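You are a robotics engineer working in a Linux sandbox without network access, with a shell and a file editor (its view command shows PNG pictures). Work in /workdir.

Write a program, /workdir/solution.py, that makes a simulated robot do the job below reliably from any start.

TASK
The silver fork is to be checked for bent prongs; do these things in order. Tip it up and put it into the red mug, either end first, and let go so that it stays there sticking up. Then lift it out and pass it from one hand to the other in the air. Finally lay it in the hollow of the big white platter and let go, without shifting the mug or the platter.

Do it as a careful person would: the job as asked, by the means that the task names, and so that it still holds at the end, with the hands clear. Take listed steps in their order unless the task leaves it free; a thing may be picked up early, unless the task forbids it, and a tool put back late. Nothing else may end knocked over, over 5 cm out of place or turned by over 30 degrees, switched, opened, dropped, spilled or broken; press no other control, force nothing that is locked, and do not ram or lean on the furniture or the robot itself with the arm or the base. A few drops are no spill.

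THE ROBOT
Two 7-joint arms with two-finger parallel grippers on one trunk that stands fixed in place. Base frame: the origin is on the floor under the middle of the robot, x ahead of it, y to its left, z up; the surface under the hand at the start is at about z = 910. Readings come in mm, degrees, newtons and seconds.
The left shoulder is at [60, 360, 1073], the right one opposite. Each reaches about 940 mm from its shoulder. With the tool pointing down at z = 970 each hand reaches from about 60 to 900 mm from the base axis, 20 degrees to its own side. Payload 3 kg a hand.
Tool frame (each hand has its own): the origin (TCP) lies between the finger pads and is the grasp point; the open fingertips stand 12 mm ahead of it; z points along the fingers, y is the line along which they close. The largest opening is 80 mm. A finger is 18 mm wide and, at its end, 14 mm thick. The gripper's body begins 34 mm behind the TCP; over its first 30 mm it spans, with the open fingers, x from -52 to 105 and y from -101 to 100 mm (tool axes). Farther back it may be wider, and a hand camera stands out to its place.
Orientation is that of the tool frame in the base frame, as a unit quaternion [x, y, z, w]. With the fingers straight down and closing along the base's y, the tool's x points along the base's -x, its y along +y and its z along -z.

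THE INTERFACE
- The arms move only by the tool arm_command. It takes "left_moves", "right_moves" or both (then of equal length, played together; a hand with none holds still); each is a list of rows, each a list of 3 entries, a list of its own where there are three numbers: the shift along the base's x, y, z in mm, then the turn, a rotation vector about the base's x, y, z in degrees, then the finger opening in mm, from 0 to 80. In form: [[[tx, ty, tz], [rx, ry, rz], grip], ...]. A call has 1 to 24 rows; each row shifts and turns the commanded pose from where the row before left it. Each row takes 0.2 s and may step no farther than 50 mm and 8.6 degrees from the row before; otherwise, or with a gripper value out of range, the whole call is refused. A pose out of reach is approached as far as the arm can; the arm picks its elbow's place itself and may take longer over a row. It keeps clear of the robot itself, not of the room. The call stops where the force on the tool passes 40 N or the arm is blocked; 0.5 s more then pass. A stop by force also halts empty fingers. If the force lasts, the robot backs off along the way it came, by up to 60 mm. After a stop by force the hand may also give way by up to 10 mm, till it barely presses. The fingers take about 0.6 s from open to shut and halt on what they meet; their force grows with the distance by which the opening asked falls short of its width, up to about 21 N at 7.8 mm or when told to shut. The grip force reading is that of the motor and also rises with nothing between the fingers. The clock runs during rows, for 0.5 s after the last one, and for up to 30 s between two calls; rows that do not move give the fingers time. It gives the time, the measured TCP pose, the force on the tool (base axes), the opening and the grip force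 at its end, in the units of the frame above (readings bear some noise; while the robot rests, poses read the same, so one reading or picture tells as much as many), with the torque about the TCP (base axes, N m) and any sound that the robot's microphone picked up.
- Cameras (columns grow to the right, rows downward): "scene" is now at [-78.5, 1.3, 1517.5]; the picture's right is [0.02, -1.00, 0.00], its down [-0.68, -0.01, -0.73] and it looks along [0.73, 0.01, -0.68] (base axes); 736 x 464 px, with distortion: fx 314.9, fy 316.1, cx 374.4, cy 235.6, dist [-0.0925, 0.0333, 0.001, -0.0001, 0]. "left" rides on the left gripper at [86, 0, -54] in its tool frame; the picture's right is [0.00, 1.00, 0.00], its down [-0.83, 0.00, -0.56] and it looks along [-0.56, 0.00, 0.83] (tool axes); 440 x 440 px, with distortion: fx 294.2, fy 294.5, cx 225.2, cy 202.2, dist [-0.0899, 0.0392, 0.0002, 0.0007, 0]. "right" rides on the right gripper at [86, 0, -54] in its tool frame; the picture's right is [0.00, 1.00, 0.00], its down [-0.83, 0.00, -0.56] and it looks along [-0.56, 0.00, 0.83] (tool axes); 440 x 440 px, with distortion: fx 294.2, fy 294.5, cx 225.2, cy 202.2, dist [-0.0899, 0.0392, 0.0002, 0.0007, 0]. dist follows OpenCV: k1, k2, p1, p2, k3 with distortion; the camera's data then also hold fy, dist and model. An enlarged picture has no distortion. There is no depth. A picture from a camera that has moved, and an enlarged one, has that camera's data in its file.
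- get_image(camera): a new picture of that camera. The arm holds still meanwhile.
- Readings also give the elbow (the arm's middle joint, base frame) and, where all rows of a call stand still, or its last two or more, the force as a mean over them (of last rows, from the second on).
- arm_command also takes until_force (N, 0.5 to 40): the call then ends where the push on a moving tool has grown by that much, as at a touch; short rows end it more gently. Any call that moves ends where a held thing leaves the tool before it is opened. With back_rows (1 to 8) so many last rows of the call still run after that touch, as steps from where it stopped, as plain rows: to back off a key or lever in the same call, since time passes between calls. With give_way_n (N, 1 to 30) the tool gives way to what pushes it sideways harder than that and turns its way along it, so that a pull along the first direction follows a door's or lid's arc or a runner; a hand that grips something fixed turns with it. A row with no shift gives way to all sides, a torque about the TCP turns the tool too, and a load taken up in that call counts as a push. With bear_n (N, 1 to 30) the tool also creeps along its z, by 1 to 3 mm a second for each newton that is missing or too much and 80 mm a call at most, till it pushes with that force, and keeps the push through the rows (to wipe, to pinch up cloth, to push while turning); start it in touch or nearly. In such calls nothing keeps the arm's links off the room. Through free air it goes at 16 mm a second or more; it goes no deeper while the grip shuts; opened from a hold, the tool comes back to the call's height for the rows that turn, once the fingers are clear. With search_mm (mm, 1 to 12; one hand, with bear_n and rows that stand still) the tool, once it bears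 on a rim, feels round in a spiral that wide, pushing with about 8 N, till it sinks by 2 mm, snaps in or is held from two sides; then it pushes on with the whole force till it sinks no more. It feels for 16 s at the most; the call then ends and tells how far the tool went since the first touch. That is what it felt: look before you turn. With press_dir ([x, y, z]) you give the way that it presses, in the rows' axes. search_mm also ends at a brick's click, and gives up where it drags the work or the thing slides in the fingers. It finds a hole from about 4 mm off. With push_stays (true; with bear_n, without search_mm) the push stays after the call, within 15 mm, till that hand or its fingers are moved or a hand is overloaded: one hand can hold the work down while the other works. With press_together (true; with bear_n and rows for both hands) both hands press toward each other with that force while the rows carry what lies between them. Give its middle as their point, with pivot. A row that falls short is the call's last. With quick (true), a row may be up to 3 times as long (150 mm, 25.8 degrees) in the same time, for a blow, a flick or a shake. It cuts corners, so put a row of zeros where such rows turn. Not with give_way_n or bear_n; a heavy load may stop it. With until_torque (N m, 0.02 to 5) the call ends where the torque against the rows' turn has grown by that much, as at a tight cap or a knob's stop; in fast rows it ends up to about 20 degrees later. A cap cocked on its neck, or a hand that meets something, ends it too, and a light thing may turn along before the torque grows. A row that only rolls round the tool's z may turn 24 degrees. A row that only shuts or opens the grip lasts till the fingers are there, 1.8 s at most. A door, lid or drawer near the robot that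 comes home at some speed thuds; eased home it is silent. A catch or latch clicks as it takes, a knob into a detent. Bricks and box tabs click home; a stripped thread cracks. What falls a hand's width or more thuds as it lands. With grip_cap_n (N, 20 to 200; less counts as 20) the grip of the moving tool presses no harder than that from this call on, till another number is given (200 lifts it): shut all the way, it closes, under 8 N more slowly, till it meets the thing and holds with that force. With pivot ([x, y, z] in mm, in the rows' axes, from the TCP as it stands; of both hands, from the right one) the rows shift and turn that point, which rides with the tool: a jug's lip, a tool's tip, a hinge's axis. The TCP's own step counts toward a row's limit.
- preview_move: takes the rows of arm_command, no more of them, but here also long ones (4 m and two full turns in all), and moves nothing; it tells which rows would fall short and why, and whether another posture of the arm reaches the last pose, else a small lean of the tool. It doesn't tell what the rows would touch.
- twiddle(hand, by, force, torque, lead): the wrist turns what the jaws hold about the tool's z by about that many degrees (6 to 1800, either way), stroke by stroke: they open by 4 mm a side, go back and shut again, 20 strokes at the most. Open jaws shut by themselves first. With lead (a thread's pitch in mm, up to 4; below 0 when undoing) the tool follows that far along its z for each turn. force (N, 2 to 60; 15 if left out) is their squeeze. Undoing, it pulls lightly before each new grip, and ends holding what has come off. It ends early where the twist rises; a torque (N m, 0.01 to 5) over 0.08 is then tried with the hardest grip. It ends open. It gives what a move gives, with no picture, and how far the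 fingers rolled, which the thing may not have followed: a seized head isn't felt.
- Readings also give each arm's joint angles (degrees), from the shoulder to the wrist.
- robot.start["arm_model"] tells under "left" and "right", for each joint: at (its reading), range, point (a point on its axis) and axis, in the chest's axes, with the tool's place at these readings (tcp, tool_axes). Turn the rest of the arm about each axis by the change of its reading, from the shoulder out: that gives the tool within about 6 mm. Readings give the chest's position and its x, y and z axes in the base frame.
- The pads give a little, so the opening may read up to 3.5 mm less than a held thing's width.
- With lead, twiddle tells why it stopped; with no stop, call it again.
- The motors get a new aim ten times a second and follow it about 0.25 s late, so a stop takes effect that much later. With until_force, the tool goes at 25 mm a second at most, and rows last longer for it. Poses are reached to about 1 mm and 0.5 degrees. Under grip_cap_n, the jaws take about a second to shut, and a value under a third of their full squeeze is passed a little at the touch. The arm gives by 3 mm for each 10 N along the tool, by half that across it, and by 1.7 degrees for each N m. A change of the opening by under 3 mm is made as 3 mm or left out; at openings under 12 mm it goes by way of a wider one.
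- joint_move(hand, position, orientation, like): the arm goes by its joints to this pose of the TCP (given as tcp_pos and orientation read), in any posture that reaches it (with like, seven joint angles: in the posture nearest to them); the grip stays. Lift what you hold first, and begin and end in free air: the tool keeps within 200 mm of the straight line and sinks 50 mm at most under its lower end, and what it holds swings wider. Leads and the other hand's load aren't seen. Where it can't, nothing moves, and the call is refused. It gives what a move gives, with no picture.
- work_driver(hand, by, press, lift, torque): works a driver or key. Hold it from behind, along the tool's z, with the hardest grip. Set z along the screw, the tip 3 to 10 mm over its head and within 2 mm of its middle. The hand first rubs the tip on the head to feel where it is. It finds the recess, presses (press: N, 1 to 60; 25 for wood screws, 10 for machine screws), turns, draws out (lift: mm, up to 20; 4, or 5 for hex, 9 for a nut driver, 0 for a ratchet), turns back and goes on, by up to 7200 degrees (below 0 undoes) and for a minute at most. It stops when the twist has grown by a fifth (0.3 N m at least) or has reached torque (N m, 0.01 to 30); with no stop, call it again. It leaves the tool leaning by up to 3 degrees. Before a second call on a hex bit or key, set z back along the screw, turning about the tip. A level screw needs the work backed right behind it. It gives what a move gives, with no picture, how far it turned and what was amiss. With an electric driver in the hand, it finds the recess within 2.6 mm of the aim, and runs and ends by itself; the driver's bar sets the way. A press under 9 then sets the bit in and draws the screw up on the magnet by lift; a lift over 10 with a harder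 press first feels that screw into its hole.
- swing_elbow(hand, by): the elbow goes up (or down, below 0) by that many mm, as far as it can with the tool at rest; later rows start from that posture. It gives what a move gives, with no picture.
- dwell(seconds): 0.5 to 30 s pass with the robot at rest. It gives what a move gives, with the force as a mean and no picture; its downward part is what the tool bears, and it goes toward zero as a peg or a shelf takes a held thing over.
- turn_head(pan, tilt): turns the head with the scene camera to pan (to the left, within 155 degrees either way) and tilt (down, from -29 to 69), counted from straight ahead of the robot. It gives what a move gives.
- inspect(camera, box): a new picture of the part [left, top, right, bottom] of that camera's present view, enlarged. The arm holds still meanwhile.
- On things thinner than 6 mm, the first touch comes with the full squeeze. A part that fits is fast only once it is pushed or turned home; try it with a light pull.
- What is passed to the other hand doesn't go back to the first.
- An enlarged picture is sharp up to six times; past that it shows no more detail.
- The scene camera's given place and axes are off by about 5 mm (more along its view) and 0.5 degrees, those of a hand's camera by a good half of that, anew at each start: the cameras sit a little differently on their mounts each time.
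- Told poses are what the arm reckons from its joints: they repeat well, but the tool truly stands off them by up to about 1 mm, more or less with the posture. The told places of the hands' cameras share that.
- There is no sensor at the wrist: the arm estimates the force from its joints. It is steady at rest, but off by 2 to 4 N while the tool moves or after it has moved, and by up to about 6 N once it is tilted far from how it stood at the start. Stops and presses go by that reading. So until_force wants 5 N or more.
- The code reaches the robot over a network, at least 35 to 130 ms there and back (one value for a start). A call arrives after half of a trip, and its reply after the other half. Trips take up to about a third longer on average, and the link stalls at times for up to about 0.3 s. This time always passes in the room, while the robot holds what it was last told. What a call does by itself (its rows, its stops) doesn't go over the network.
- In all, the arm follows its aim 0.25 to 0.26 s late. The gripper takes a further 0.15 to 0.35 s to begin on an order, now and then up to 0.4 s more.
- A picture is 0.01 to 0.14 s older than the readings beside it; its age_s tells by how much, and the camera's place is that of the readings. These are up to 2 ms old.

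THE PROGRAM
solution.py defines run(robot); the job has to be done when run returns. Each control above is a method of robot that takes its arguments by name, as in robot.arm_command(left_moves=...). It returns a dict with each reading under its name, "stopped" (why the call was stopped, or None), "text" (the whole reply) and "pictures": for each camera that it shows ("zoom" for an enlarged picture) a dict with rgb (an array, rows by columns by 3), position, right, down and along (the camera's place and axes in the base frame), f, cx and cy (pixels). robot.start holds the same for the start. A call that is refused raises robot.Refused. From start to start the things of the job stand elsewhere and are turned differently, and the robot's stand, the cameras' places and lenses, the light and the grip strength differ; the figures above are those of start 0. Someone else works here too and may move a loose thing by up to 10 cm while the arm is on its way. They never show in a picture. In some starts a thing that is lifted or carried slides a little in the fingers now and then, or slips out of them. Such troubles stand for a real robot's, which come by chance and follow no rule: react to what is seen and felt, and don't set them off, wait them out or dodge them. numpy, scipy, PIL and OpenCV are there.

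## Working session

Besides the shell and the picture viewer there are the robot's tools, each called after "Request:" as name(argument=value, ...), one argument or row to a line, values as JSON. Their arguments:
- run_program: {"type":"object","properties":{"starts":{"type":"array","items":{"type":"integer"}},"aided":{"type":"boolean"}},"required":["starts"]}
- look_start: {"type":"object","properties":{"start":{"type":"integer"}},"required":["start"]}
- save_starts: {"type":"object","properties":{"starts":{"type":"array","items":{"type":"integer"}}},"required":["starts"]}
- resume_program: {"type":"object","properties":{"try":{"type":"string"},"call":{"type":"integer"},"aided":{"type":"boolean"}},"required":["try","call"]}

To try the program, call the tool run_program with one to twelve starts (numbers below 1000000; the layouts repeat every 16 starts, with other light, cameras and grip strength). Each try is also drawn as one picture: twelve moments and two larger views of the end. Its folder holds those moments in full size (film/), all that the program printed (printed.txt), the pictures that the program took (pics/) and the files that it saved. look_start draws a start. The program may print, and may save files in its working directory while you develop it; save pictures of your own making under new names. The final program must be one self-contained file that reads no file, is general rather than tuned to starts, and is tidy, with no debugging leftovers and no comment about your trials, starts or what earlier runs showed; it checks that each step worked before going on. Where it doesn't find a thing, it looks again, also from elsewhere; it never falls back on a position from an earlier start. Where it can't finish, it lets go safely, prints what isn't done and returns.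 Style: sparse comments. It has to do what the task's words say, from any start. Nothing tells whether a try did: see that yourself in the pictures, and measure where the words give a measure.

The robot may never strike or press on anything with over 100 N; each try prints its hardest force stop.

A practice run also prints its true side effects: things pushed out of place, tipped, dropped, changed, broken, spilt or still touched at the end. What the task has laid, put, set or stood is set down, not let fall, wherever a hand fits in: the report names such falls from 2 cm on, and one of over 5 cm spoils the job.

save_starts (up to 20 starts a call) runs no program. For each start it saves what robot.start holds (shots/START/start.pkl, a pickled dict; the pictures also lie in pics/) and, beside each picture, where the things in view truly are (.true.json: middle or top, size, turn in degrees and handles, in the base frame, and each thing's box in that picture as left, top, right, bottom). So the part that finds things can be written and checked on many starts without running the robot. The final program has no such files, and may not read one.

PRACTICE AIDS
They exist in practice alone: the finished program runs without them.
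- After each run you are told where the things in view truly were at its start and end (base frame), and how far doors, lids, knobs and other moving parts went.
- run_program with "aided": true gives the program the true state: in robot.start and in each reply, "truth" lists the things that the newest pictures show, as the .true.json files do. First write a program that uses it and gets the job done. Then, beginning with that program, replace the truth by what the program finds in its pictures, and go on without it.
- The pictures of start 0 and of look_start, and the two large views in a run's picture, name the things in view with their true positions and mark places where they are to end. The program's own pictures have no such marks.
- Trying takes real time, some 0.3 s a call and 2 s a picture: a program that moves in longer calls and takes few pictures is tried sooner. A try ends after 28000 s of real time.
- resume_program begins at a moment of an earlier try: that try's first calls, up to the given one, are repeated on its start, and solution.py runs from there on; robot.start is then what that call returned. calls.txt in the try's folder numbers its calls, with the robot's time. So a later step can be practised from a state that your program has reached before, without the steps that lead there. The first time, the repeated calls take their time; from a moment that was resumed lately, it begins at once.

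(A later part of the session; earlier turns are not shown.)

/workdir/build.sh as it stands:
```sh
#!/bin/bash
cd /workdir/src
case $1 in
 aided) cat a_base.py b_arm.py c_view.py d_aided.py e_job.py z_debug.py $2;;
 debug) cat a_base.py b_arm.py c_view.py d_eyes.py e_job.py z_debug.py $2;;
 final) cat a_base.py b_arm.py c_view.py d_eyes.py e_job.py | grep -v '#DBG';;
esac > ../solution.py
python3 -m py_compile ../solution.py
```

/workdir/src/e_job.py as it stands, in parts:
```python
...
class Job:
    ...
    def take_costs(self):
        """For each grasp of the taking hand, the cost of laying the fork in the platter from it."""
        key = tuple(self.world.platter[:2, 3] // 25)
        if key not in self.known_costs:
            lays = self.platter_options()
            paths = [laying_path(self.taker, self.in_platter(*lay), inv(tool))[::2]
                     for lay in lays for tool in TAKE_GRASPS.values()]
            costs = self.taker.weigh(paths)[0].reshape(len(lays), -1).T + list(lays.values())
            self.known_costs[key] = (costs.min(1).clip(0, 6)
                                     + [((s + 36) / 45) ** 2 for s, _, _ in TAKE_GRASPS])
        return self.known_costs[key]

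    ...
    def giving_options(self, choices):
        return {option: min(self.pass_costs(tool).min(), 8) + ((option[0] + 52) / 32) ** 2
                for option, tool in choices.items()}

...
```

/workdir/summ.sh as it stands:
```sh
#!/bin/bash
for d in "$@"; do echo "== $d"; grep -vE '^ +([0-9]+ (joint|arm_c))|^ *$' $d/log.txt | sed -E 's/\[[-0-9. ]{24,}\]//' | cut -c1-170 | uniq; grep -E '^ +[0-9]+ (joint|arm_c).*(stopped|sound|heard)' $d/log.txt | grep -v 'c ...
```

```bash
cd /workdir && cat src/d_eyes.py; cat fake.py
```

```text
Fit = namedtuple("Fit", "pose score errors certainty")


class Cameras:
    """Takes pictures and fits outlines to them, learning how each camera sits on its mount."""

    NAMES = ("scene", "left", "right")
    PLAY = np.array([[4, 4, 7, 0.45, 0.45, 0.45]] + [[1.7, 1.7, 2.5, 0.25, 0.25, 0.25]] * 2)

    def __init__(self, link, world, hands):
        self.link, self.world, self.hands = link, world, {hand.name: hand for hand in hands}
        self.errors = np.zeros((3, 6))
        self.certainty = np.diag(self.PLAY.ravel() ** -2.0)
        self.lenses = {name: View(link.readings["pictures"][name], index)
                       for index, name in enumerate(self.NAMES)}
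        self.mounts = {name: inv(hand.pose) @ self.lenses[name].told
                       for name, hand in self.hands.items()}

    def placed(self, view):
        view.pose, view.mug = view.told @ twist(self.errors[view.camera]), self.world.mug
        return view

    def among_arms(self, view):
        view.blockers = np.vstack([hand.body() for hand in self.hands.values()])
        return self.placed(view)

    def picture(self, name):
        picture = self.link.call("get_image", camera=name)["pictures"][name]
        self.lenses[name] = View(picture, self.NAMES.index(name))
        return self.among_arms(View(picture, self.NAMES.index(name)))

    def close_ups(self, points, margin, count=3, names=NAMES):
        """Enlarged pictures of the points, from those cameras that see most of them."""
        for name, hand in self.hands.items():
            self.lenses[name].told = hand.pose @ self.mounts[name]
        seen = {name: self.among_arms(self.lenses[name]).sees(points) for name in names}
        views = []
        for name in sorted(names, key=lambda name: -seen[name].mean() - 0.15 * (name == "scene"))[:count]:
            if seen[name].mean() > 0.15:
                lens = self.lenses[name]
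                around = points[seen[name], None] + np.vstack([np.eye(3), -np.eye(3)]) * margin
                pixels = lens.project(around.reshape(-1, 3)).clip(0, lens.size)
                box = [int(edge) for edge in (*pixels.min(0), *pixels.max(0))]
                picture = self.link.call("inspect", camera=name, box=box)["pictures"]["zoom"]
                views.append(self.among_arms(View(picture, lens.camera)))
        return views

    def refine(self, wires, pose, errors, guess, spread, views, reach):
        """Draws the outline onto the edges, moving the thing and the cameras together."""
        prior, steps = block_diag(np.diag(spread ** -2.0), self.certainty), np.linspace(-2, 2, 25)
        for width in np.geomspace(reach, 0.8, 8):
            offset = np.concatenate([*difference(np.eye(4), inv(guess) @ pose), *(errors - self.errors)])
            matrix, pull, found = prior.copy(), -prior @ offset, []
            for view in views:
                view.pose = view.told @ twist(errors[view.camera])
                points, tangents, normals = outline(wires, pose, view.eye)
                seen = view.sees_across(points, tangents)
                points, tangents, normals = points[seen], tangents[seen], normals[seen]
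                stride = steps * max(width, norm(pose[:3, 3] - view.eye) / view.focal[0])
                trials = points[:, None] + stride[:, None] * normals[:, None]
                votes = view.support(view.edges, trials, tangents[:, None]).clip(0) ** 3
                votes *= np.exp(-steps ** 2 / 2)
                slopes = np.zeros((len(points), 4, 6))
                for index, frame, sign in ((0, pose, 1), (view.camera + 1, view.pose, -1)):
                    levers = np.radians(np.cross(points - frame[:3, 3], normals))
                    slopes[:, index] = sign * np.hstack(np.array([normals, levers]) @ frame[:3, :3])
                slopes = slopes.reshape(-1, 24)
                weighted = slopes.T * votes.max(1) / 3
                matrix += weighted @ slopes
                pull += weighted @ (votes @ stride / (votes.sum(1) + 1e-6))
                found.extend(votes.max(1))
            change = np.linalg.solve(matrix, pull)
            pose, errors = pose @ twist(change[:6]), errors + change[6:].reshape(3, 6)
        score = np.sum(found) / (len(found) + 20) - offset @ prior @ offset / 600
        return Fit(pose, score, errors, inv(inv(matrix)[6:, 6:]))

    def fit(self, wires, guess, spread, views, pivot=np.zeros(3), blur=2.5):
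        """The best pose within spread (shifts, then turns about pivot, in the thing's axes)."""
        def rough_scores(view, poses):
            seen = wires[view.sees_across(*outline(wires, guess, view.eye)[:2])][::3]
            points, tangents, _ = outline(seen, poses, view.eye)
            edges = view.soft_edges(blur, guess[:3, 3])
            return view.support(edges, points, tangents).sum(1) * 3 / len(wires)

        def refined(pose, errors):
            return self.refine(wires, pose, errors, guess, spread, views, blur)

        if not views:
            return best_fit([])
        spread, random = np.array(spread, float), np.random.default_rng(0)
        wires, guess = wires - np.pad(pivot, (0, 5)), guess @ shift(pivot)
        draws = random.normal(size=(1500, 6))
        poses = guess @ twist(draws * spread)
        scores = sum(rough_scores(self.placed(view), poses) for view in views) - (draws ** 2).sum(1) / 200
        starts = [guess, *best_apart(poses, scores, wires, 5, 2 * blur)]
        fit = best_fit(refined(start, self.errors) for start in starts)

        # Each camera may sit too far off for that to have drawn it in.
        errors, scatter = fit.errors.copy(), 2 * inv(self.certainty) + np.diag(self.PLAY.ravel() / 3) ** 2
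        draws = random.multivariate_normal(self.errors.ravel(), scatter, 800).reshape(-1, 3, 6)
        for camera in {view.camera for view in views}:
            scores = sum(rough_scores(view, self.placed(view).pose @ inv(view.told @ twist(draws[:, camera]))
                                      @ fit.pose) for view in views if view.camera == camera)
            errors[camera] = draws[scores.argmax(), camera]
        fit = best_fit([fit, refined(fit.pose, errors)])
        return fit._replace(pose=fit.pose @ shift(-pivot))

    def learn(self, fit, trust=0.2):
        before, after = (1 - trust) * self.certainty, trust * fit.certainty
        self.certainty = before + after
        pull = before @ self.errors.ravel() + after @ fit.errors.ravel()
        self.errors = np.linalg.solve(self.certainty, pull).reshape(3, 6)


def best_fit(fits):
    return max(fits, key=lambda fit: fit.score, default=Fit(None, 0.0, None, None))


def best_apart(poses, scores, wires, count, distance):
    """The best poses that differ from each other by some distance."""
    order, chosen = np.argsort(-scores)[:2000], []
    marks = apply(poses[order], wires[::7, :3])
    while len(order) and len(chosen) < count:
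        chosen.append(poses[order[0]])
        apart = norm(marks - marks[0], axis=-1).max(1) > distance
        order, marks = order[apart], marks[apart]
    return chosen


# ---------------------------------------------------------------- finding things

COUNTER_XS, COUNTER_YS = np.arange(380, 1200, 4), np.arange(-680, 600, 4)
COUNTER_GRID = lattice(COUNTER_XS, COUNTER_YS, [COUNTER])
COUNTER_MIDDLE = COUNTER_GRID.mean(0)
RED, REDDISH, GREEN = (0, 0.42), (0, 0.24), (1, 0.2)

# Probes for a thing's colour: toward the camera, sideways, up, and the weight of finding it there.
MUG_PROBES = np.vstack([lattice([39], [0], [7, 48, 88], [1]), lattice([22], [-32, 32], [7, 48, 88], [1]),
                        lattice([0], [-50, 50], [8, 70], [-1]), [[50, 0, 0, -2], [20, 0, 95, -2]]])
BOTTLE_PROBES = np.vstack([lattice([15], [-12, 12], [8, 40, 100, 130], [1]), [[0, 0, 175, 2]],
                           lattice([0], [-55, 55], [30, 130], [-1]), [[60, 0, 0, -3], [0, 0, 240, -3]]])


def tinted_place(views, tint, probes):
    """Where an upright thing of that colour stands on the counter, or None."""
    places = COUNTER_GRID[::3]
    scores = np.zeros(len(places))
    for view in views:
        points = apply(upright(*places.T[:2], heading((view.eye - places).T)), probes[:, :3])
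        scores += view.sample(view.tinted(*tint), view.project(points)) @ probes[:, 3]
    return shift(places[scores.argmax()]) if scores.max() > 5 else None


def with_handle_found(views, mug):
    """The mug turned so that its handle covers the red seen beside its body."""
    poses = upright(*mug[:2, 3], np.arange(0, 360, 5))
    handles = apply(poses, MUG_HANDLE[1:-1])
    scores = np.zeros(len(poses))
    for view in views:
        sideways = unit(np.cross(Z, view.eye - mug[:3, 3]))
        beside = np.abs((handles - mug[:3, 3]) @ sideways) > MUG_RADIUS + 1
        red = view.sample(view.tinted(*REDDISH), view.project(handles))
        scores += ((red - 0.35) * beside * view.sees(handles)).sum(1)
    return poses[(scores + np.roll(scores, 1) + np.roll(scores, -1)).argmax()]


def search(views, sketch, points, count, poses_through, blur):
    """Poses that put the sketch on some edge of a picture, and their scores in all pictures."""
    fields = [view.soft_edges(blur, COUNTER_MIDDLE) for view in views]
    poses = []
    for view, edges in zip(views, fields):
        seeds, headings = view.lines(edges, points, count)
        for first in range(0, len(seeds), 400):
            some = poses_through(seeds[first:first + 400], headings[first:first + 400])
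            poses.extend(some[np.argsort(-view.score(edges, sketch, some))[:300]])
    poses = np.reshape(poses, (-1, 4, 4))
    scores = [view.score(edges, sketch, poses).clip(0) for view, edges in zip(views, fields)]
    return poses, np.mean(scores, 0) + np.max(scores, 0) / 2


def guess_platters(views):
    rim = PLATTER_WIRES[:len(PLATTER_WIRES) // 2:2]
    from_rim = inv(shift(rim[:, :3] * (X + Y)) @ turn(vectors(0, 0, heading(rim[:, 3:6].T))))

    def poses_through(seeds, headings):
        return np.vstack([upright(*seeds.T[:2], headings + half) @ offset
                          for half in (0, 180) for offset in from_rim])

    sketch = PLATTER_WIRES[::3]
    poses, scores = search(views, sketch, COUNTER_GRID + Z * rim[0, 2], 300, poses_through, 5)
    return best_apart(poses, scores, np.zeros((1, 3)), 3, 40)


def guess_forks(views, world):
    def poses_through(seeds, headings):
        return world.settled(np.vstack([
            upright(*seeds.T[:2], headings + half + skew) @ shift(X * 45) @ turn(X * roll)
            for half, skew, roll in product((0, 180), (-10, -5, 0, 5, 10), (0, 180))]))

    points = vectors(*COUNTER_GRID.T[:2], world.surface(COUNTER_GRID) + 5)
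    poses, scores = search(views, FORK_SKETCH, points, 3000, poses_through, 2.5)
    return best_apart(poses, scores, FORK_SKETCH, 5, 15)


def sketch_scores(views, sketch, poses):
    middle = poses[:, :3, 3].mean(0)
    return sum((view.score(view.soft_edges(3, middle), sketch, poses) for view in views), np.zeros(len(poses)))


def guess_standing_forks(views, mug, former=None):
    bearings, poses = np.arange(0, 360, 4), []
    for roll, foot, skew in product(range(0, 360, 45), (31, 24, 12, 0), (-16, -8, 0, 8, 16)):
        forks = shift(-Z * 2.5) @ leaning_fork(mug, bearings, roll, foot)
        necks = apply(forks, spine(-10))
        poses.extend(shift(necks) @ turn(Z * skew) @ shift(-necks) @ forks)
    poses = np.array(poses)
    scores = sketch_scores(views, HANDLE_SKETCH, poses)
    if former is None:
        return best_apart(poses, scores, FORK_WIRES, 4, 20)
    return best_apart(poses, scores + poses[:, :3, 2] @ former[:3, 2], FORK_WIRES, 2, 10)


def open_spots(views):
    """Places with bright counter for a fork's length all round."""
    brightness = np.max([view.sample(blurred(view.rgb.min(-1), 5), view.project(COUNTER_GRID))
                         for view in views], 0)
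    bright = brightness > 0.45 * np.percentile(brightness, 65)
    bright = ndimage.binary_closing(bright.reshape(-1, len(COUNTER_YS)), iterations=3)
    room = ndimage.distance_transform_edt(bright, sampling=4).ravel()
    coarse = (COUNTER_GRID[:, :2] % 40 == 0).all(1)
    return COUNTER_GRID[coarse & (room >= min(120, room[coarse].max()))]


class Eyes:
    """Keeps the world up to date. Each find_ method tells whether the thing was seen."""

    SURE = 0.5
    LYING, STANDING, HELD = [4, 3, 1.5, 3, 1.5, 3], [1.5, 3, 3, 12, 3, 3], [5, 0.7, 2.5, 6, 6, 1.5]

    def __init__(self, link, world, hands):
        self.link, self.world = link, world
        self.cameras = Cameras(link, world, hands)
        self.views, self.overview_time = [], None
        for hand in hands:
            if hand.width > 78:
                own = [self.cameras.lenses[hand.name]]
                self.accept(self.cameras.fit(FINGER_WIRES, hand.pose, [0.1] * 6, own, blur=1), trust=0.5)

    def accept(self, fit, least=SURE, trust=0.2):
        note_fit(self, fit, least)  #DBG
        if fit.score > self.SURE:
            self.cameras.learn(fit, trust)
        return fit.score > least

    def turn_head(self, pan, tilt):
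        self.link.call("turn_head", pan=pan, tilt=tilt)
        self.cameras.picture("scene")

    def overview(self):
        """Pictures of the whole counter, taken anew whenever the robot has moved."""
        if self.overview_time != self.link.readings["time"]:
            self.overview_time = self.link.readings["time"]
            self.views = [self.cameras.picture(name) for name in ("left", "right")]
            for ys in ([-520, -230, 60], [-140, 150, 440]):
                half = lattice([480, 800, 1120], ys, [COUNTER + 40])
                self.views += self.cameras.close_ups(half, 60, names=["scene"])
        return [self.cameras.placed(view) for view in self.views]

    def find_room(self):
        views = self.overview()
        self.world.bottle = tinted_place(views, GREEN, BOTTLE_PROBES)
        self.world.spots = open_spots(views[2:] or views)

    def find_mug(self):
        def look_at(guess, count):
            if guess is None:
                return False
            former, self.world.mug = self.world.mug, guess
            views = self.cameras.close_ups(apply(guess, MUG_WIRES[:, :3]), 55, count)
            fit = self.cameras.fit(MUG_WIRES, guess, [6, 6, 0.3, 0.1, 0.1, 0.1], views, blur=3)
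            if not self.accept(fit):
                self.world.mug = former
                return False
            self.world.mug = fit.pose
            if former is None or norm(difference(former, fit.pose)[0]) > 6:
                self.world.mug = with_handle_found(map(self.cameras.placed, views), fit.pose)
            return True

        tag('mug')  #DBG
        return look_at(self.world.mug, 1) or look_at(tinted_place(self.overview(), RED, MUG_PROBES), 3)

    def find_platter(self):
        def fitted(guess, views):
            return self.cameras.fit(PLATTER_WIRES, guess, [7, 7, 0.3, 0.1, 0.1, 4], views, blur=4)

        def look_at(guess, least):
            if guess is None:
                return False
            fit = fitted(guess, self.cameras.close_ups(apply(guess, PLATTER_WIRES[:, :3]), 30))
            found = self.accept(fit, least)
            if found:
                self.world.platter = fit.pose
            return found

        tag('platter')  #DBG
        if look_at(self.world.platter, self.SURE):
            return True
        views = self.overview()
        rough = best_fit(fitted(guess, views) for guess in guess_platters(views))
        return look_at(rough.pose, self.SURE - 0.05)

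    def fit_fork(self, guess, views, former=None):
        if not self.world.in_mug(guess):
            return self.cameras.fit(FORK_WIRES, guess, self.LYING, views)
        return best_fit(self.cameras.fit(FORK_WIRES, leaning, self.STANDING, views, spine(-30))
                        for leaning in guess_standing_forks(views, self.world.mug, former))

    def find_fork(self, least=SURE + 0.06):
        """Looks for the loose fork where it was, then everywhere."""
        def look_at(guess, former=None):
            points = apply(guess, spine(STATIONS[:16] if self.world.in_mug(guess) else STATIONS))
            return self.fit_fork(guess, self.cameras.close_ups(points, 30), former)

        tag('fork', prior=self.world.fork)  #DBG
        former, self.world.fork = self.world.fork, None
        fit = best_fit([]) if former is None else look_at(former, former)
        if not self.accept(fit):
            views = self.overview()
            guesses = guess_forks(views, self.world) + [leaning_fork(self.world.mug, 0, 0, 24)]
            fits = sorted((self.fit_fork(guess, views) for guess in guesses), key=lambda fit: -fit.score)
            note_fits(fits)  #DBG
            fit = best_fit(look_at(rough.pose) for rough in fits[:3] if rough.score > fits[0].score - 0.1)
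            if not self.accept(fit, least):
                return False
        self.world.fork = fit.pose
        return True

    def find_held_fork(self, hand):
        """Measures how the fork sits in the fingers, in which it may have slid or turned."""
        guess = hand.pose @ hand.held
        tag('fork', prior=guess, holder=hand.name)  #DBG
        s = inv(hand.held)[0, 3]
        views = self.cameras.close_ups(apply(guess, spine(STATIONS)), 30)
        fit = self.cameras.fit(FORK_WIRES, guess, self.HELD, views, spine(s))
        if not self.accept(fit, self.SURE + 0.04):
            views = self.cameras.close_ups(apply(guess, spine(STATIONS)), 80)
            along = unit(spine(s + 10) - spine(s - 10))
            slides, sinks, pitches, rolls = lattice(
                np.arange(-36, 37, 4), np.arange(-9, 10, 3), np.arange(-70, 71, 2), (0, 180)).T
            poses = (guess @ shift(spine(s)) @ turn(np.outer(pitches, Y)) @ turn(np.outer(rolls, along))
                     @ shift(np.outer(sinks, Z) - spine(s + slides)))
            scores = sketch_scores(views, FORK_SKETCH, poses)
            fit = best_fit([fit] + [self.cameras.fit(FORK_WIRES, other, self.HELD, views, spine(s))
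                                    for other in best_apart(poses, scores, FORK_SKETCH, 4, 10)])
            if not self.accept(fit, self.SURE - 0.04):
                return False
        hand.held = inv(hand.pose) @ fit.pose
        return True


"""Kinematic stand-in robot, to check the planner offline."""
import pickle,json,sys,time,io,contextlib
exec(''.join(open(f'/workdir/src/{n}.py').read() for n in('a_base','b_arm','c_view','e_job')))
np.set_printoptions(suppress=True,linewidth=200)
class Fake:
    class Refused(Exception):pass
    def __init__(s,i):
        s.start=pickle.load(open(f'/workdir/shots/{i}/start.pkl','rb')); s.st={k:v for k,v in s.start.items()}
        s.ch={h:Chain(s.start['arm_model'][h],shift(s.start['chest position'])) for h in('left','right')}
        T={}
        for c in('scene','left','right'):
            for t in json.load(open(f'/workdir/shots/{i}/pics/000_{c}.true.json'))['things']:
                if 'top' in t: T['m']=dict(t,centre=t['top'])
                else:T[t['name']]=t
        f=lambda n:upright(*T[n]['centre'][:2],T[n]['yaw'])
        s.fork,s.mug,s.platter=f('fork'),f('m'),f('serving platter'); s.n=0; s.bottle=f('dish soap') if 'dish soap' in T else None; s.st['stopped']=None
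    def set(s,h,P,q):
        q,c=s.ch[h].solve(P[None],np.array([q],float),15); P=s.ch[h].forward(q)[0][0]
        s.st[h+'_tcp_pos']=P[:3,3].tolist(); s.st[h+'_orientation']=Rotation.from_matrix(P[:3,:3]).as_quat(); s.st[h+'_joint angles']=q[0]
    def joint_move(s,hand,position,orientation,like):
        P=shift(position);P[:3,:3]=Rotation.from_quat(orientation).as_matrix(); s.set(hand,P,like); s.n+=1; return s.st
    def arm_command(s,until_force=None,**k):
        (h,rows),=k.items();h=h[:-6]
        P=shift(s.st[h+'_tcp_pos']);P[:3,:3]=Rotation.from_quat(s.st[h+'_orientation']).as_matrix()
        for d,w,g in rows: P[:3,3]+=d;P[:3,:3]=turn(w)[:3,:3]@P[:3,:3]
        s.set(h,P,s.st[h+'_joint angles']); s.st[h+'_width']=max(g,8); return s.st
    def dwell(s,seconds):return s.st
class Eyes:
    SURE=.5
    def __init__(s,link,world,hands): s.r=link.robot;s.w=world
    def __getattr__(s,n): return lambda *a,**k:True
    def find_room(s,*a):
        if s.w.mug is not None: return
        s.w.mug,s.w.platter,s.w.fork,s.w.bottle=s.r.mug,s.r.platter,s.r.fork,s.r.bottle
        s.w.spots=lattice(range(640,960,40),range(-400,200,40),[COUNTER])
def trial(r,mode):
    job=Job(r); t=time.time(); out=io.StringIO(); job.stood=mode>0; job.passed=mode>1
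    with contextlib.redirect_stdout(out):
        for k in range(13):
            try: job.step()
            except Setback as e: print('SETBACK',e); break
            if job.laid:break
    return job.laid,round(time.time()-t),r.n,out.getvalue()
def one(a):
    i,mode=a; r=Fake(i%16); rng=np.random.default_rng(i)
    while i>=16:
        r=Fake(i%16); n=rng.choice(['fork','mug','platter']); d=unit(rng.normal(size=3)*(X+Y))*rng.uniform(50,100)
        setattr(r,n,shift(d)@getattr(r,n)); r.fork=r.fork@turn(Z*rng.uniform(0,360))
        if mode: r.fork=upright(rng.uniform(600,850),rng.uniform(-150,100 if mode==1 else 200),rng.uniform(0,360))@(FACE_DOWN if rng.random()<.4 else np.eye(4))
        w=World();w.mug,w.platter=r.mug,r.platter; fb=carry(r.fork,FORK_BALLS)
        if w.platter_radius(r.mug[:3,3])<1.5 or r.platter[0,3]>990 or r.mug[0,3]>990: continue
        if mode:
            r.fork=w.settled(r.fork[None])[0]; w.platter=None
            if w.thing_gap(fb)>3: break
        elif w.thing_gap(fb)>10 and w.platter_radius(fb[:,:3]).min()>1.1: break
    ok,t,n,o=trial(r,mode); import re
    o=re.sub(r'   go \w+ get out.*\n','',o); o=re.sub(r'   go (\w)\w+ (\w+) [a-z ]*?(aside)? ([\d.]+) \[.*\]\n(PLAN [a-z ]*)?',r' \1:\2\3 \4',o).replace(', ',',')
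    print(i,'OK' if ok else f'FAIL fork {r.fork[:2,3].round()} {heading(r.fork[:,0]):.0f} up {r.fork[2,2]:.1f} mug {r.mug[:2,3].round()} pl {r.platter[:2,3].round()}',t,o.replace('\n','')[:330],flush=True)
if __name__=='__main__':
    from multiprocessing import Pool
    Pool(2).map(one,[(int(i),int(sys.argv[1])) for i in sys.argv[2:]],1)
```

```bash
cd /workdir && ls runs | tail -12; for d in runs/012_start3 runs/012_start0; do grep -E 'PLAN|arm_c' $d/log.txt | sed -E 's/.*(left|right) t .* w ([0-9.]+).*/\1 \2/' | uniq | tr '\n' ';'; echo; done
```

```text
007_start4
007_start5
007_start6
007_start7
007_start9
008_start11
009_start11
010_start11
011_start9
012_start0
012_start3
012_start9
right 32.6;PLAN right pick up the fork [-42, 55, 180] 0.23 [ 37.  45. -13.  61. -21.  93. -58.];right 32.6;right 32.4;right 32.6;right 8.5;PLAN right stand the fork in the mug [225, 0, 12] 3.62 [   2.   41.   14.   68.  105.   32. -120.];right 8.5;right 8.3;right 32.2;PLAN right lift the fork out [-72, 0, 180] 1.0 [  5.  33.   7.  77.  32.  38. -57.];right 32.2;right 10.6;left 32.2;PLAN left take the fork [-24, 90, 180] 0.55 [ 21.  16.   5.  92.  20.  55. -53.];left 32.2;left 7.7;right 31.7;left 7.7;PLAN left lay the fork in the platter [0, 0] 0.17 [20. 33. -5. 81.  2. 66. 11.];left 7.6;left 31.3;left 31.5;
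right 31.6;PLAN right pick up the fork [-42, 75, 0] 1.03 [23. 43. -9. 67. -1. 57. 26.];right 31.6;right 31.7;right 9.0;right 0.0;right 32.0;PLAN right pick up the fork [-42, 75, 0] 1.12 [23. 41. -9. 69. -1. 56. 26.];right 32.0;right 9.0;PLAN right stand the fork in the mug [15, 180, 24] 2.48 [  16.   27.   13.   85.  -32.   23. -147.];right 9.0;right 8.8;right 31.8;PLAN right lift the fork out [-72, 60, 0] 2.16 [  26.   28.    3.   81.  -13.   43. -157.];right 31.8;right 10.9;right 11.0;left 32.1;PLAN left take the fork [-24, 90, 180] 0.52 [ 33.  12.   8. 104.  48.  24. -67.];left 32.1;left 7.8;right 32.0;left 7.8;PLAN left lay the fork in the platter [0, 0] 0.26 [   8.   37.    7.   74.   -4.   69. -165.];left 7.8;left 31.7;left 31.8;
```

```bash
cd /workdir && sed -i 's|((s + 36) / 45) \*\* 2|((s + 40) / 40) ** 2|; s|((option\[0\] + 52) / 32) \*\* 2|((option[0] + 54) / 40) ** 2|' src/e_job.py && time ./py fake.py 0 $(seq 0 31)
```

```text
1 OK 19  r:pick 0.17[-42,55,180] r:stand 5.33[240,0,24] r:lift 3.43[-72,-20,180] r:hold 3.46 l:take 3.28[-24,62,180] l:lay 2.47[30,160]
0 OK 23  r:pick 0.98[-42,75,0] r:stand 3.39[255,0,12] r:lift 1.05[-72,0,180] r:hold 1.65 l:take 0.94[-24,90,180] l:lay 0.25[0,0]
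2 OK 25  r:pick 0.24[-42,55,180] r:stand 1.76[105,180,24] r:lift 1.32[-72,-42,180] r:hold 1.63 l:take 1.12[-24,128,0] l:lay 0.33[0,180]
3 OK 24  r:pick 0.26[-42,55,180] r:stand 3.46[225,0,24] r:lift 1.45[-72,42,0] r:hold 1.28 l:take 1.11[-24,128,0] l:lay 0.35[0,0]
4 OK 21  r:pick 0.1[-42,55,180] r:stand 3.64[225,0,24] r:lift 1.9[-72,0,180] r:hold 2.09 l:take 1.8[-8,128,0] l:lay 0.96[-14,180]
5 OK 27  r:pick 0.11[-42,55,180] r:stand 2.83[225,0,24] r:lift 0.89[-72,0,180] r:hold 0.9 l:take 0.72[-24,90,180] l:lay 0.14[0,0]
6 OK 30  r:pick 0.24[-42,55,180] r:stand 2.94[240,0,24] r:lift 0.98[-72,0,180] r:hold 1.1 l:take 0.85[-24,90,180] l:lay 0.26[0,180]
7 OK 28  r:pick 0.74[-42,75,180] r:stand 4.6[225,0,0] r:lift 1.09[-72,0,180] r:hold 1.3 l:take 1.02[-24,90,180] l:lay 0.13[0,180]
8 OK 30  r:pick 1.16[-42,55,180] r:stand 3.25[240,0,24] r:lift 1.37[-72,0,180] r:hold 1.63 l:take 1.31[-24,128,0] l:lay 0.34[0,180]
9 OK 32  r:pick 0.8[-42,55,180] r:stand 1.97[285,180,24] r:lift 1.28[-72,-42,180] r:hold 1.68 l:take 1.13[-24,116,0] l:lay 0.21[0,180]
10 OK 28  r:pick 0.09[-42,55,180] r:stand 2.56[120,180,24] r:lift 2.39[-72,0,180] r:hold 2.88 l:take 2.39[-24,128,0] l:lay 0.42[0,180]
11 OK 30  r:pick 0.18[-42,55,180] r:stand 1.67[120,180,24] r:lift 1.14[-72,-42,180] r:hold 1.91 l:take 1.01[-24,90,0] l:lay 0.31[0,180]
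12 OK 23  r:pick 0.22[-42,55,180] r:stand 5.62[210,0,24] r:lift 3.87[-72,-20,0] r:hold 3.18 l:take 3.38[-24,52,180] l:lay 1.73[-14,-20]
13 OK 32  r:pick 0.6[-42,55,180] r:stand 1.71[120,180,24] r:lift 0.97[-72,-20,180] r:hold 1.59 l:take 0.9[-24,116,0] l:lay 0.25[0,180]
14 OK 26  r:pick 0.85[-42,65,180] r:stand 4.67[225,0,12] r:lift 2.3[-72,0,180] r:hold 2.35 l:take 2.09[-24,128,0] l:lay 0.61[0,200]
15 OK 21  r:pick 0.08[-42,55,180] r:stand 3.09[0,180,24] r:lift 2.68[-72,60,0] r:hold 2.7 l:take 2.46[-8,128,0] l:lay 0.78[0,20]
16 OK 24  r:pick 0.52[-42,65,0] r:stand 2.81[240,0,24] r:lift 0.98[-72,0,180] r:hold 1.28 l:take 1.01[-24,90,180] l:lay 0.24[0,0]
17 OK 20  r:pick 0.53[-42,65,180] r:stand 6.72[255,0,12] r:lift 4.91[-62,42,0] r:hold 5.06 l:take 4.83[-8,128,0] l:lay 2.52[30,-20]
18 OK 30  r:pick 0.85[-42,65,180] r:stand 2.77[105,180,24] r:lift 2.31[-72,-42,180] r:hold 2.62 l:take 2.11[-24,128,0] l:lay 0.36[0,180]
19 OK 26  r:pick 0.08[-42,55,180] r:stand 3.15[225,0,24] r:lift 1.19[-72,0,180] r:hold 1.33 l:take 1.04[-24,128,0] l:lay 0.35[0,0]
20 OK 20  r:pick 0.28[-42,55,180] r:stand 3.62[225,0,24] r:lift 1.9[-72,0,180] r:hold 2.09 l:take 1.8[-8,128,0] l:lay 0.96[-14,180]
21 OK 26  r:pick 0.43[-42,65,180] r:stand 3.4[225,0,12] r:lift 0.99[-72,0,180] r:hold 0.9 l:take 0.71[-24,90,180] l:lay 0.14[0,0]
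22 OK 25  r:pick 0.05[-42,55,180] r:stand 3.37[240,0,24] r:lift 1.53[-72,0,180] r:hold 1.7 l:take 1.42[-24,128,0] l:lay 0.29[0,180]
23 OK 26  r:pick 0.13[-42,55,180] r:stand 3.01[225,0,24] r:lift 1.0[-72,0,180] r:hold 1.14 l:take 0.86[-24,90,180] l:lay 0.18[0,180]
24 OK 34  r:pick 3.65[-22,120,0] r:layaside 0.32[640.0,-320.0,135.0] r:pick 0.13[-42,55,180] r:stand 3.63[240,0,12] r:lift 1.26[-72,0,180] r:hold 1.36 l:take 1.1[-24,128,0] l:lay 0.34[0,180]
25 OK 27  r:pick 0.23[-42,55,180] r:stand 1.29[120,180,24] r:lift 0.96[-72,0,180] r:hold 1.75 l:take 1.03[-24,128,0] l:lay 0.36[0,0]
26 OK 28  r:pick 1.52[-22,75,180] r:stand 1.93[120,180,24] r:lift 1.05[-72,-42,180] r:hold 1.67 l:take 0.98[-24,90,0] l:lay 0.15[0,0]
27 OK 25  r:pick 0.46[-42,65,0] r:stand 1.67[120,180,24] r:lift 1.17[-72,-42,180] r:hold 1.9 l:take 1.01[-24,90,0] l:lay 0.31[0,180]
28 OK 19  r:pick 0.11[-42,55,180] r:stand 6.07[240,0,24] r:lift 6.79[-72,0,180] r:hold 6.75 l:take 6.56[-24,90,180] l:layaside 0.26[640.0,160.0,45.0] l:pick 0.08[-42,55,180] l:lay 1.16[0,-20]
29 OK 21  r:pick 1.04[-68,55,180] r:stand 2.17[345,180,24] r:lift 1.99[-72,60,0] r:hold 2.15 l:take 1.88[-8,128,0] l:lay 0.34[0,180]
31 OK 22  r:pick 0.07[-42,55,180] r:stand 3.67[240,0,24] r:lift 1.73[-72,0,180] r:hold 2.07 l:take 1.67[-24,128,0] l:lay 0.9[0,20]
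30 OK 33  r:pick 1.52[-42,90,180] r:layaside 0.13[640.0,-320.0,270.0] r:pick 0.05[-42,55,180] r:stand 3.98[225,0,12] r:lift 1.62[-72,0,180] r:hold 1.68 l:take 1.42[-24,128,0] l:lay 0.61[0,200]
real	6m57.371s
user	11m33.862s
sys	0m31.745s
```

```bash
cd /workdir && ./build.sh debug && (nohup sh -c './py fake.py 1 $(seq 16 39) > tmp/f1.txt; ./py fake.py 2 $(seq 16 39) > tmp/f2.txt' >/dev/null 2>tmp/ferr.txt &)
```

```text
(no output)
```

Request:
run_program(
  starts=[9,1,12,4,7,11],
  aided=true,
)

```text
start 9: the program ran to its end; ended at 170 s after 131 calls; force stops 0; side effects: none; picture: runs/013_start9/film.png
truly, at the start (base frame, mm): fork middle [545.0, -169.0, 921.0], turned -87.0 degrees; mug top [719.0, -68.0, 917.0], turned -145.0 degrees; serving platter middle [689.0, 173.0, 924.0], turned 176.0 degrees; mug middle [704.0, -78.0, 957.0], turned -145.0 degrees; tea towel middle [778.0, -443.0, 913.0], its own corners [[611.0, -329.0, 911.0], [613.0, -334.0, 913.0], [620.0, -333.0, 914.0], [624.0, -333.0, 916.0]], 27% lying open
truly, at the end (base frame, mm): fork middle [690.0, 173.0, 927.0], turned 176.0 degrees; mug top [719.0, -68.0, 917.0], turned -145.0 degrees; serving platter middle [689.0, 171.0, 924.0], turned 176.0 degrees; mug middle [704.0, -78.0, 957.0], turned -145.0 degrees; tea towel middle [778.0, -443.0, 913.0], its own corners [[611.0, -329.0, 911.0], [613.0, -334.0, 913.0], [620.0, -333.0, 914.0], [624.0, -333.0, 916.0]], 27% lying open
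truly, parts that move: top sink unit drawer slides from 0 (shut) to 475 (open) mm: 0 at the start, 0 to 0 on the way, 0 at the end; second sink unit drawer slides from 0 (shut) to 475 (open) mm: 0 at the start, 0 to 0 on the way, 0 at the end; tap lever turns from 0 (shut) to 40 (open) degrees: 0 at the start, 0 to 0 on the way, 0 at the end

start 1: the program ran to its end; ended at 124 s after 150 calls; force stops 0; side effects: none; picture: runs/013_start1/film.png
truly, at the start (base frame, mm): fork middle [622.0, -107.0, 921.0], turned 104.0 degrees; mug top [824.0, -162.0, 917.0], turned 112.0 degrees; serving platter middle [964.0, 137.0, 924.0], turned -170.0 degrees; mug middle [817.0, -145.0, 957.0], turned 112.0 degrees; tea towel middle [878.0, -393.0, 913.0], its own corners [[711.0, -279.0, 911.0], [713.0, -284.0, 913.0], [720.0, -283.0, 914.0], [724.0, -283.0, 916.0]], 27% lying open
truly, at the end (base frame, mm): fork middle [700.0, -129.0, 921.0], turned 102.0 degrees; mug top [824.0, -162.0, 917.0], turned 112.0 degrees; serving platter middle [964.0, 137.0, 924.0], turned -170.0 degrees; mug middle [817.0, -145.0, 957.0], turned 112.0 degrees
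truly, parts that move: top sink unit drawer slides from 0 (shut) to 475 (open) mm: 0 at the start, 0 to 0 on the way, 0 at the end; second sink unit drawer slides from 0 (shut) to 475 (open) mm: 0 at the start, 0 to 0 on the way, 0 at the end
Trying again: the fork is out of sight.
Trying again: the left hand has no way to pick up the fork.
Trying again: the left hand has no way to pick up the fork.
Trying again: the left hand has no way to pick up the fork.
Trying again: the left hand has no way to pick up the fork.
Trying again: the left hand has no way to pick up the fork.
Trying again: the left hand has no way to pick up the fork.
Trying again: the left hand has no way to pick up the fork.
Not done:

start 12: the program ran to its end; ended at 584 s after 505 calls; force stops 0; side effects: none; picture: runs/013_start12/film.png
truly, at the start (base frame, mm): fork middle [638.0, -255.0, 921.0], turned -9.0 degrees; mug top [838.0, -245.0, 917.0], turned -39.0 degrees; serving platter middle [959.0, 93.0, 924.0], turned 19.0 degrees
truly, at the end (base frame, mm): fork middle [813.0, -259.0, 996.0], turned 29.0 degrees; mug top [838.0, -245.0, 917.0], turned -39.0 degrees; serving platter middle [959.0, 93.0, 924.0], turned 19.0 degrees; mug middle [852.0, -256.0, 957.0], turned -39.0 degrees
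truly, parts that move: tap spout turns from 0 (shut) to 60 (open) degrees: 0 at the start, 0 to 0 on the way, 0 at the end; top sink unit drawer slides from 0 (shut) to 475 (open) mm: 0 at the start, 0 to 0 on the way, 0 at the end; second sink unit drawer slides from 0 (shut) to 475 (open) mm: 0 at the start, 0 to 0 on the way, 0 at the end
Trying again: the fork is nowhere to be seen.
Trying again: the fork is nowhere to be seen.
Trying again: the fork is out of sight.
Trying again: the fork is out of sight.
Trying again: the fork is nowhere to be seen.
Trying again: the fork is nowhere to be seen.
Trying again: the fork is nowhere to be seen.
Trying again: the fork is nowhere to be seen.
Not done:

start 4: the program ran to its end; ended at 178 s after 128 calls; force stops 0; side effects: none; picture: runs/013_start4/film.png
truly, at the start (base frame, mm): fork middle [629.0, -174.0, 921.0], turned 123.0 degrees; mug top [888.0, -175.0, 917.0], turned -48.0 degrees; serving platter middle [948.0, 225.0, 924.0], turned -1.0 degrees
truly, at the end (base frame, mm): fork middle [947.0, 225.0, 927.0], turned -1.0 degrees; mug top [888.0, -175.0, 917.0], turned -48.0 degrees; serving platter middle [948.0, 225.0, 924.0], turned -1.0 degrees
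truly, parts that move: top sink unit drawer slides from 0 (shut) to 475 (open) mm: 0 at the start, 0 to 0 on the way, 0 at the end; second sink unit drawer slides from 0 (shut) to 475 (open) mm: 0 at the start, 0 to 0 on the way, 0 at the end; tap lever turns from 0 (shut) to 40 (open) degrees: 0 at the start, 0 to 0 on the way, 0 at the end; tap spout turns from 0 (shut) to 60 (open) degrees: 0 at the start, 0 to 0 on the way, 0 at the end

start 7: the program ran to its end; ended at 186 s after 141 calls; force stops 0; side effects: none; picture: runs/013_start7/film.png
truly, at the start (base frame, mm): fork middle [633.0, -89.0, 921.0], turned -165.0 degrees; mug top [814.0, -161.0, 917.0], turned -113.0 degrees; serving platter middle [710.0, 181.0, 924.0], turned 3.0 degrees; mug middle [807.0, -177.0, 957.0], turned -113.0 degrees
truly, at the end (base frame, mm): fork middle [709.0, 181.0, 927.0], turned -177.0 degrees; mug top [814.0, -161.0, 917.0], turned -113.0 degrees; serving platter middle [710.0, 180.0, 924.0], turned 3.0 degrees; mug middle [807.0, -177.0, 957.0], turned -113.0 degrees
truly, parts that move: top sink unit drawer slides from 0 (shut) to 475 (open) mm: 0 at the start, 0 to 0 on the way, 0 at the end; second sink unit drawer slides from 0 (shut) to 475 (open) mm: 0 at the start, 0 to 0 on the way, 0 at the end

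start 11: the program ran to its end; ended at 288 s after 224 calls; force stops 0; side effects: none; picture: runs/013_start11/film.png
truly, at the start (base frame, mm): fork middle [641.0, -171.0, 921.0], turned 81.0 degrees; mug top [738.0, -146.0, 917.0], turned 34.0 degrees; serving platter middle [809.0, 135.0, 924.0], turned 96.0 degrees; mug middle [753.0, -136.0, 957.0], turned 34.0 degrees; tea towel middle [828.0, -443.0, 913.0], its own corners [[661.0, -329.0, 911.0], [663.0, -334.0, 913.0], [670.0, -333.0, 914.0], [674.0, -333.0, 916.0]], 27% lying open
truly, at the end (base frame, mm): fork middle [813.0, 132.0, 927.0], turned -128.0 degrees; mug top [738.0, -146.0, 917.0], turned 34.0 degrees; serving platter middle [815.0, 132.0, 924.0], turned 94.0 degrees; mug middle [753.0, -136.0, 957.0], turned 34.0 degrees
truly, parts that move: top sink unit drawer slides from 0 (shut) to 475 (open) mm: 0 at the start, 0 to 0 on the way, 0 at the end; second sink unit drawer slides from 0 (shut) to 475 (open) mm: 0 at the start, 0 to 0 on the way, 0 at the end; tap lever turns from 0 (shut) to 40 (open) degrees: 0 at the start, 0 to 0 on the way, 0 at the end
Trying again: the fork is out of sight.
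Trying again: the fork is out of sight.
```

```bash
cd /workdir; ./summ.sh runs/013_start1 runs/013_start12 | grep -vE 'fit.*(mug|platter).*OK 0.[6-9]|get out of' | head -150
```

```text
== runs/013_start1
   fit None None  OK 0.7 [ 555.  268. 1221.] -180  
   fit None None  OK 0.7 [ 618. -245. 1196.] -180  
   rough [([621, -106, 909], 63), ([621, -106, 909], 62), ([1182, 17, 924], 37), ([1182, 43, 924], 37), ([1182, -4, 924], 35), ([861, -167, 1010], 20)]
   fit 3 fork  OK 0.73 [ 621. -106.  909.] 104 err [1, 1, -1, -1, 0, 0] 
   go right pick up the fork 0.16 [8, 15, 4, 109, 38, 64, 68]
PLAN right pick up the fork [-42, 55, 180]
   fit 5 fork  OK 0.73 [ 622. -107.  909.] 104 err [0, 0, -1, -1, 0, 0] moved 1
   fit 7 fork  REJECT 0.07 [ 622. -110.  908.] 99 err [35, 73, -2, -1, -1, -3] moved 10
   rough [([1173, 21, 910], 41), ([1179, 28, 908], 41), ([1184, 15, 923], 37), ([1187, 35, 923], 36), ([1182, -76, 923], 35), ([858, -168, 1010], 23)]
   fit 7 fork  REJECT 0.3 [1172.   15.  910.] 107 err [41, -492, 0, 0, -3, 5] moved 568
Trying again: the fork is out of sight.
   rough [([698, -127, 910], 62), ([1176, 20, 909], 40), ([1182, 13, 925], 38), ([1186, -30, 924], 37), ([1182, -5, 923], 36), ([860, -168, 1009], 19)]
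   fit 10 fork  OK 0.73 [ 699. -128.  909.] 102 err [1, 0, -1, -1, 0, 0] 
Trying again: the left hand has no way to pick up the fork.
   fit 13 fork  OK 0.74 [ 699. -128.  909.] 103 err [1, 0, -1, 0, 0, 0] moved 0
Trying again: the left hand has no way to pick up the fork.
   fit 16 fork  OK 0.74 [ 699. -128.  909.] 103 err [1, 0, -1, 0, 0, 0] moved 0
Trying again: the left hand has no way to pick up the fork.
   fit 19 fork  OK 0.74 [ 699. -128.  909.] 103 err [1, 0, -1, 0, 0, 1] moved 0
Trying again: the left hand has no way to pick up the fork.
   fit 22 fork  OK 0.74 [ 699. -128.  909.] 103 err [1, 0, -1, 0, 0, 0] moved 0
Trying again: the left hand has no way to pick up the fork.
   fit 25 fork  OK 0.74 [ 699. -128.  909.] 103 err [1, 0, -1, 0, 0, 1] moved 0
Trying again: the left hand has no way to pick up the fork.
   fit 28 fork  OK 0.73 [ 699. -128.  909.] 103 err [1, 0, -1, 0, 0, 0] moved 0
Trying again: the left hand has no way to pick up the fork.
Not done: standing the fork in the mug, passing it to the other hand, laying it in the platter
cpu 71 pics 122
== runs/013_start12
   fit None None  OK 0.72 [ 505.  107. 1199.] -180  
   fit None None  OK 0.74 [ 455. -331. 1200.] -180  
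   rough [([1121, -49, 913], 47), ([518, -97, 907], 44), ([1127, 67, 923], 44), ([1131, -45, 911], 40), ([1130, -81, 908], 39), ([868, -277, 1011], 16)]
   fit 3 fork  REJECT 0.38 [519. -98. 906.] -94 err [-142, 136, -4, -1, 0, -85] 
   rough [([1120, -47, 914], 45), ([1125, -39, 913], 45), ([1120, -36, 917], 45), ([1130, -48, 910], 44), ([1128, -57, 909], 44), ([811, -280, 990], 32)]
   fit 6 fork  REJECT 0.27 [1127.  -40.  913.] 101 err [449, 289, 2, 6, -3, 110] 
   rough [([1119, -47, 914], 48), ([1121, 78, 927], 47), ([1129, -48, 910], 44), ([1129, -42, 911], 42), ([1121, 41, 938], 42), ([867, -273, 1010], 38)]
   fit 9 fork  REJECT 0.31 [1121.  -47.  914.] 113 err [445, 280, 3, 11, 3, 122] 
Trying again: the fork is nowhere to be seen.
   rough [([1117, 78, 929], 49), ([1121, -49, 913], 46), ([1121, -35, 916], 45), ([1130, -45, 910], 39), ([1134, -134, 922], 37), ([868, -253, 1012], 16)]
   fit 12 fork  REJECT 0.3 [1114.   74.  930.] -101 err [419, 399, 19, -9, 15, -91] 
   rough [([1123, -46, 913], 46), ([1132, -51, 909], 45), ([1120, -36, 916], 45), ([1123, 34, 938], 44), ([1131, -45, 910], 44), ([810, -278, 989], 33)]
   fit 15 fork  REJECT 0.26 [1122.  -35.  916.] 103 err [444, 292, 6, 10, 0, 112] 
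   rough [([1117, -40, 916], 48), ([1120, 81, 928], 47), ([1120, -44, 914], 47), ([1127, -52, 911], 44), ([1129, -41, 910], 41), ([878, -275, 1006], 33)]
   fit 18 fork  REJECT 0.31 [1121.  -44.  914.] 108 err [444, 283, 4, 9, -2, 117] 
Trying again: the fork is nowhere to be seen.
   rough [([638, -256, 908], 66), ([1119, 74, 928], 47), ([1122, -46, 913], 45), ([1130, -42, 911], 40), ([1134, -88, 924], 36), ([865, -253, 1013], 15)]
   fit 21 fork  OK 0.75 [ 639. -256.  908.] -9 err [1, -1, -2, -1, 0, 0] 
   go right pick up the fork 0.22 [9, -5, 0, 142, -47, 14, -119]
PLAN right pick up the fork [-42, 55, 180]
   fit 23 fork  OK 0.72 [ 638. -255.  909.] -9 err [0, 0, -1, -1, 0, 0] moved 1
   fit 25 fork  REJECT 0.05 [ 643. -252.  906.] -3 err [-42, -39, -4, -2, 2, 4] moved 16
   rough [([1121, -48, 913], 45), ([1124, 67, 925], 43), ([1122, -55, 911], 43), ([1119, -33, 917], 42), ([1129, -45, 910], 40), ([861, -214, 1013], 17)]
   fit 25 fork  REJECT 0.26 [1123.   66.  925.] -89 err [396, 334, 15, 6, 8, -82] moved 705
Trying again: the fork is out of sight.
   rough [([688, -219, 907], 62), ([689, -217, 926], 52), ([1118, -50, 913], 46), ([1121, -35, 915], 45), ([1127, -48, 911], 40), ([867, -275, 1010], 16)]
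   fit 28 fork  OK 0.75 [ 690. -219.  908.] -7 err [1, 0, -2, -1, 0, 0] 
   go right pick up the fork 0.41 [10, 5, 4, 128, -21, 26, -141]
PLAN right pick up the fork [-42, 65, 180]
   fit 30 fork  OK 0.65 [ 690. -218.  909.] -7 err [1, 0, -1, -1, 0, 0] moved 1
   fit 32 fork  OK 0.66 [ 690. -218.  909.] -7 err [1, 0, -1, 0, 0, 0] moved 1
   fit 33 fork right OK 0.7 [ 689. -217. 1008.] -6 err [0, 0, -1, -1, -1, 1] moved 2
   go right stand the fork in the mug 6.19 [-8, 11, 10, 112, 142, 48, -150]
PLAN right stand the fork in the mug [210, 0, 12]
   fit 35 fork right OK 0.76 [ 808. -260. 1147.] 31 err [1, 0, 0, 1, 0, 0] moved 2
   fit 37 fork right OK 0.74 [ 810. -261. 1113.] 30 err [1, 0, 1, 0, 0, 0] moved 1
   fit 39 fork  OK 0.71 [ 821. -256. 1003.] 29 err [1, 1, 0, 0, 0, 0] moved 25
   go right lift the fork out 3.32 [9, 36, -5, 58, 3, 86, -23]
PLAN right lift the fork out [-62, -42, 180]
   fit 41 fork  OK 0.54 [ 821. -256. 1004.] 28 err [0, 1, -1, 2, 0, 1] moved 2
   fit 43 fork  REJECT 0.5 [ 820. -254. 1004.] 33 err [0, -1, -1, -4, 1, -3] moved 7
   rough [([1117, -51, 914], 45), ([1113, -46, 917], 44), ([1117, -36, 917], 40), ([1124, -54, 911], 40), ([820, -253, 1006], 40), ([1130, -46, 910], 39)]
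   fit 43 fork  REJECT 0.28 [1112.  -47.  918.] 108 err [302, -40, -207, 109, -94, -56] moved 440
Trying again: the fork is out of sight.
   rough [([1121, -46, 913], 46), ([1114, 67, 929], 46), ([817, -251, 1003], 42), ([1132, -76, 908], 40), ([1129, -41, 911], 39), ([1132, -164, 908], 38)]
   fit 46 fork  REJECT 0.53 [ 806. -264.  990.] 26 err [-1, 0, 22, 179, 3, 15] 
   rough [([1129, -53, 909], 49), ([1125, -46, 912], 47), ([1117, -35, 918], 43), ([811, -277, 989], 41), ([1134, -122, 925], 37), ([1132, -147, 909], 36)]
   fit 49 fork  REJECT 0.31 [1129.  -51.  909.] 99 err [317, -28, -210, 122, -89, -51] 
   rough [([1116, -53, 914], 52), ([1123, -56, 910], 51), ([1118, -52, 913], 49), ([1127, -55, 909], 48), ([1130, -43, 910], 45), ([870, -274, 1010], 36)]
   fit 52 fork  REJECT 0.34 [1125.  -57.  911.] 111 err [312, -25, -207, 111, -101, -46] 
Trying again: the fork is nowhere to be seen.
   rough [([1113, 68, 930], 46), ([1119, -52, 913], 46), ([1124, -46, 912], 45), ([817, -251, 1002], 40), ([1132, -87, 907], 40), ([1130, -52, 909], 39)]
   fit 55 fork  REJECT 0.28 [1118.  -52.  914.] 110 err [307, -32, -206, 107, -96, -55] 
   rough [([1128, -50, 910], 47), ([1121, -48, 913], 46), ([811, -276, 989], 40), ([1134, -121, 926], 38), ([1135, -134, 925], 37), ([1133, -129, 927], 36)]
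   fit 58 fork  REJECT 0.3 [1121.  -47.  913.] 107 err [311, -36, -209, 115, -98, -51] 
   rough [([1125, -58, 909], 51), ([1120, -49, 912], 50), ([1127, -55, 908], 49), ([1130, -54, 908], 45), ([1132, -124, 925], 39), ([870, -273, 1010], 37)]
   fit 61 fork  REJECT 0.36 [1128.  -58.  909.] 109 err [314, -23, -207, 114, -99, -46] 
Trying again: the fork is nowhere to be seen.
   rough [([1119, 77, 928], 50), ([1114, 69, 930], 47), ([1120, -48, 913], 46), ([818, -252, 1003], 45), ([1124, 70, 925], 45), ([1129, -43, 911], 39)]
   fit 64 fork  REJECT 0.29 [1116.   74.  929.] -100 err [335, -144, -261, -65, -123, 11] 
   rough [([1129, -49, 910], 48), ([1123, -48, 912], 48), ([811, -277, 989], 39), ([1134, -112, 925], 39), ([1138, -119, 924], 38), ([1133, -160, 909], 36)]
   fit 67 fork  REJECT 0.3 [1121.  -45.  913.] 106 err [312, -37, -211, 115, -98, -52] 
   rough [([1126, -55, 909], 50), ([1119, -50, 913], 50), ([1129, -50, 909], 48), ([1115, -40, 917], 47), ([1132, -124, 925], 40), ([871, -252, 1010], 34)]
   fit 70 fork  REJECT 0.32 [1126.  -54.  909.] 105 err [315, -27, -208, 117, -97, -49] 
Trying again: the fork is nowhere to be seen.
   rough [([1118, -41, 916], 48), ([1116, 68, 929], 47), ([519, -40, 905], 44), ([819, -252, 1005], 42), ([1129, -43, 911], 39), ([1130, -77, 909], 39)]
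   fit 73 fork  REJECT 0.38 [521. -38. 903.] -94 err [-30, -335, 183, -64, -119, 31] 
   rough [([1131, -50, 909], 49), ([1132, -46, 909], 47), ([1126, -44, 912], 47), ([813, -278, 989], 38), ([1137, -117, 924], 36), ([1136, -139, 925], 36)]
   fit 76 fork  REJECT 0.29 [1131.  -49.  909.] 98 err [319, -29, -213, 122, -87, -52] 
   rough [([1119, -51, 913], 51), ([1125, -55, 909], 50), ([1123, -48, 911], 50), ([1131, -43, 909], 46), ([1133, -120, 925], 39), ([863, -272, 1011], 34)]
   fit 79 fork  REJECT 0.35 [1126.  -58.  910.] 109 err [313, -24, -207, 113, -100, -46] 
Trying again: the fork is nowhere to be seen.
Not done: passing it to the other hand, laying it in the platter
cpu 377 pics 417
```

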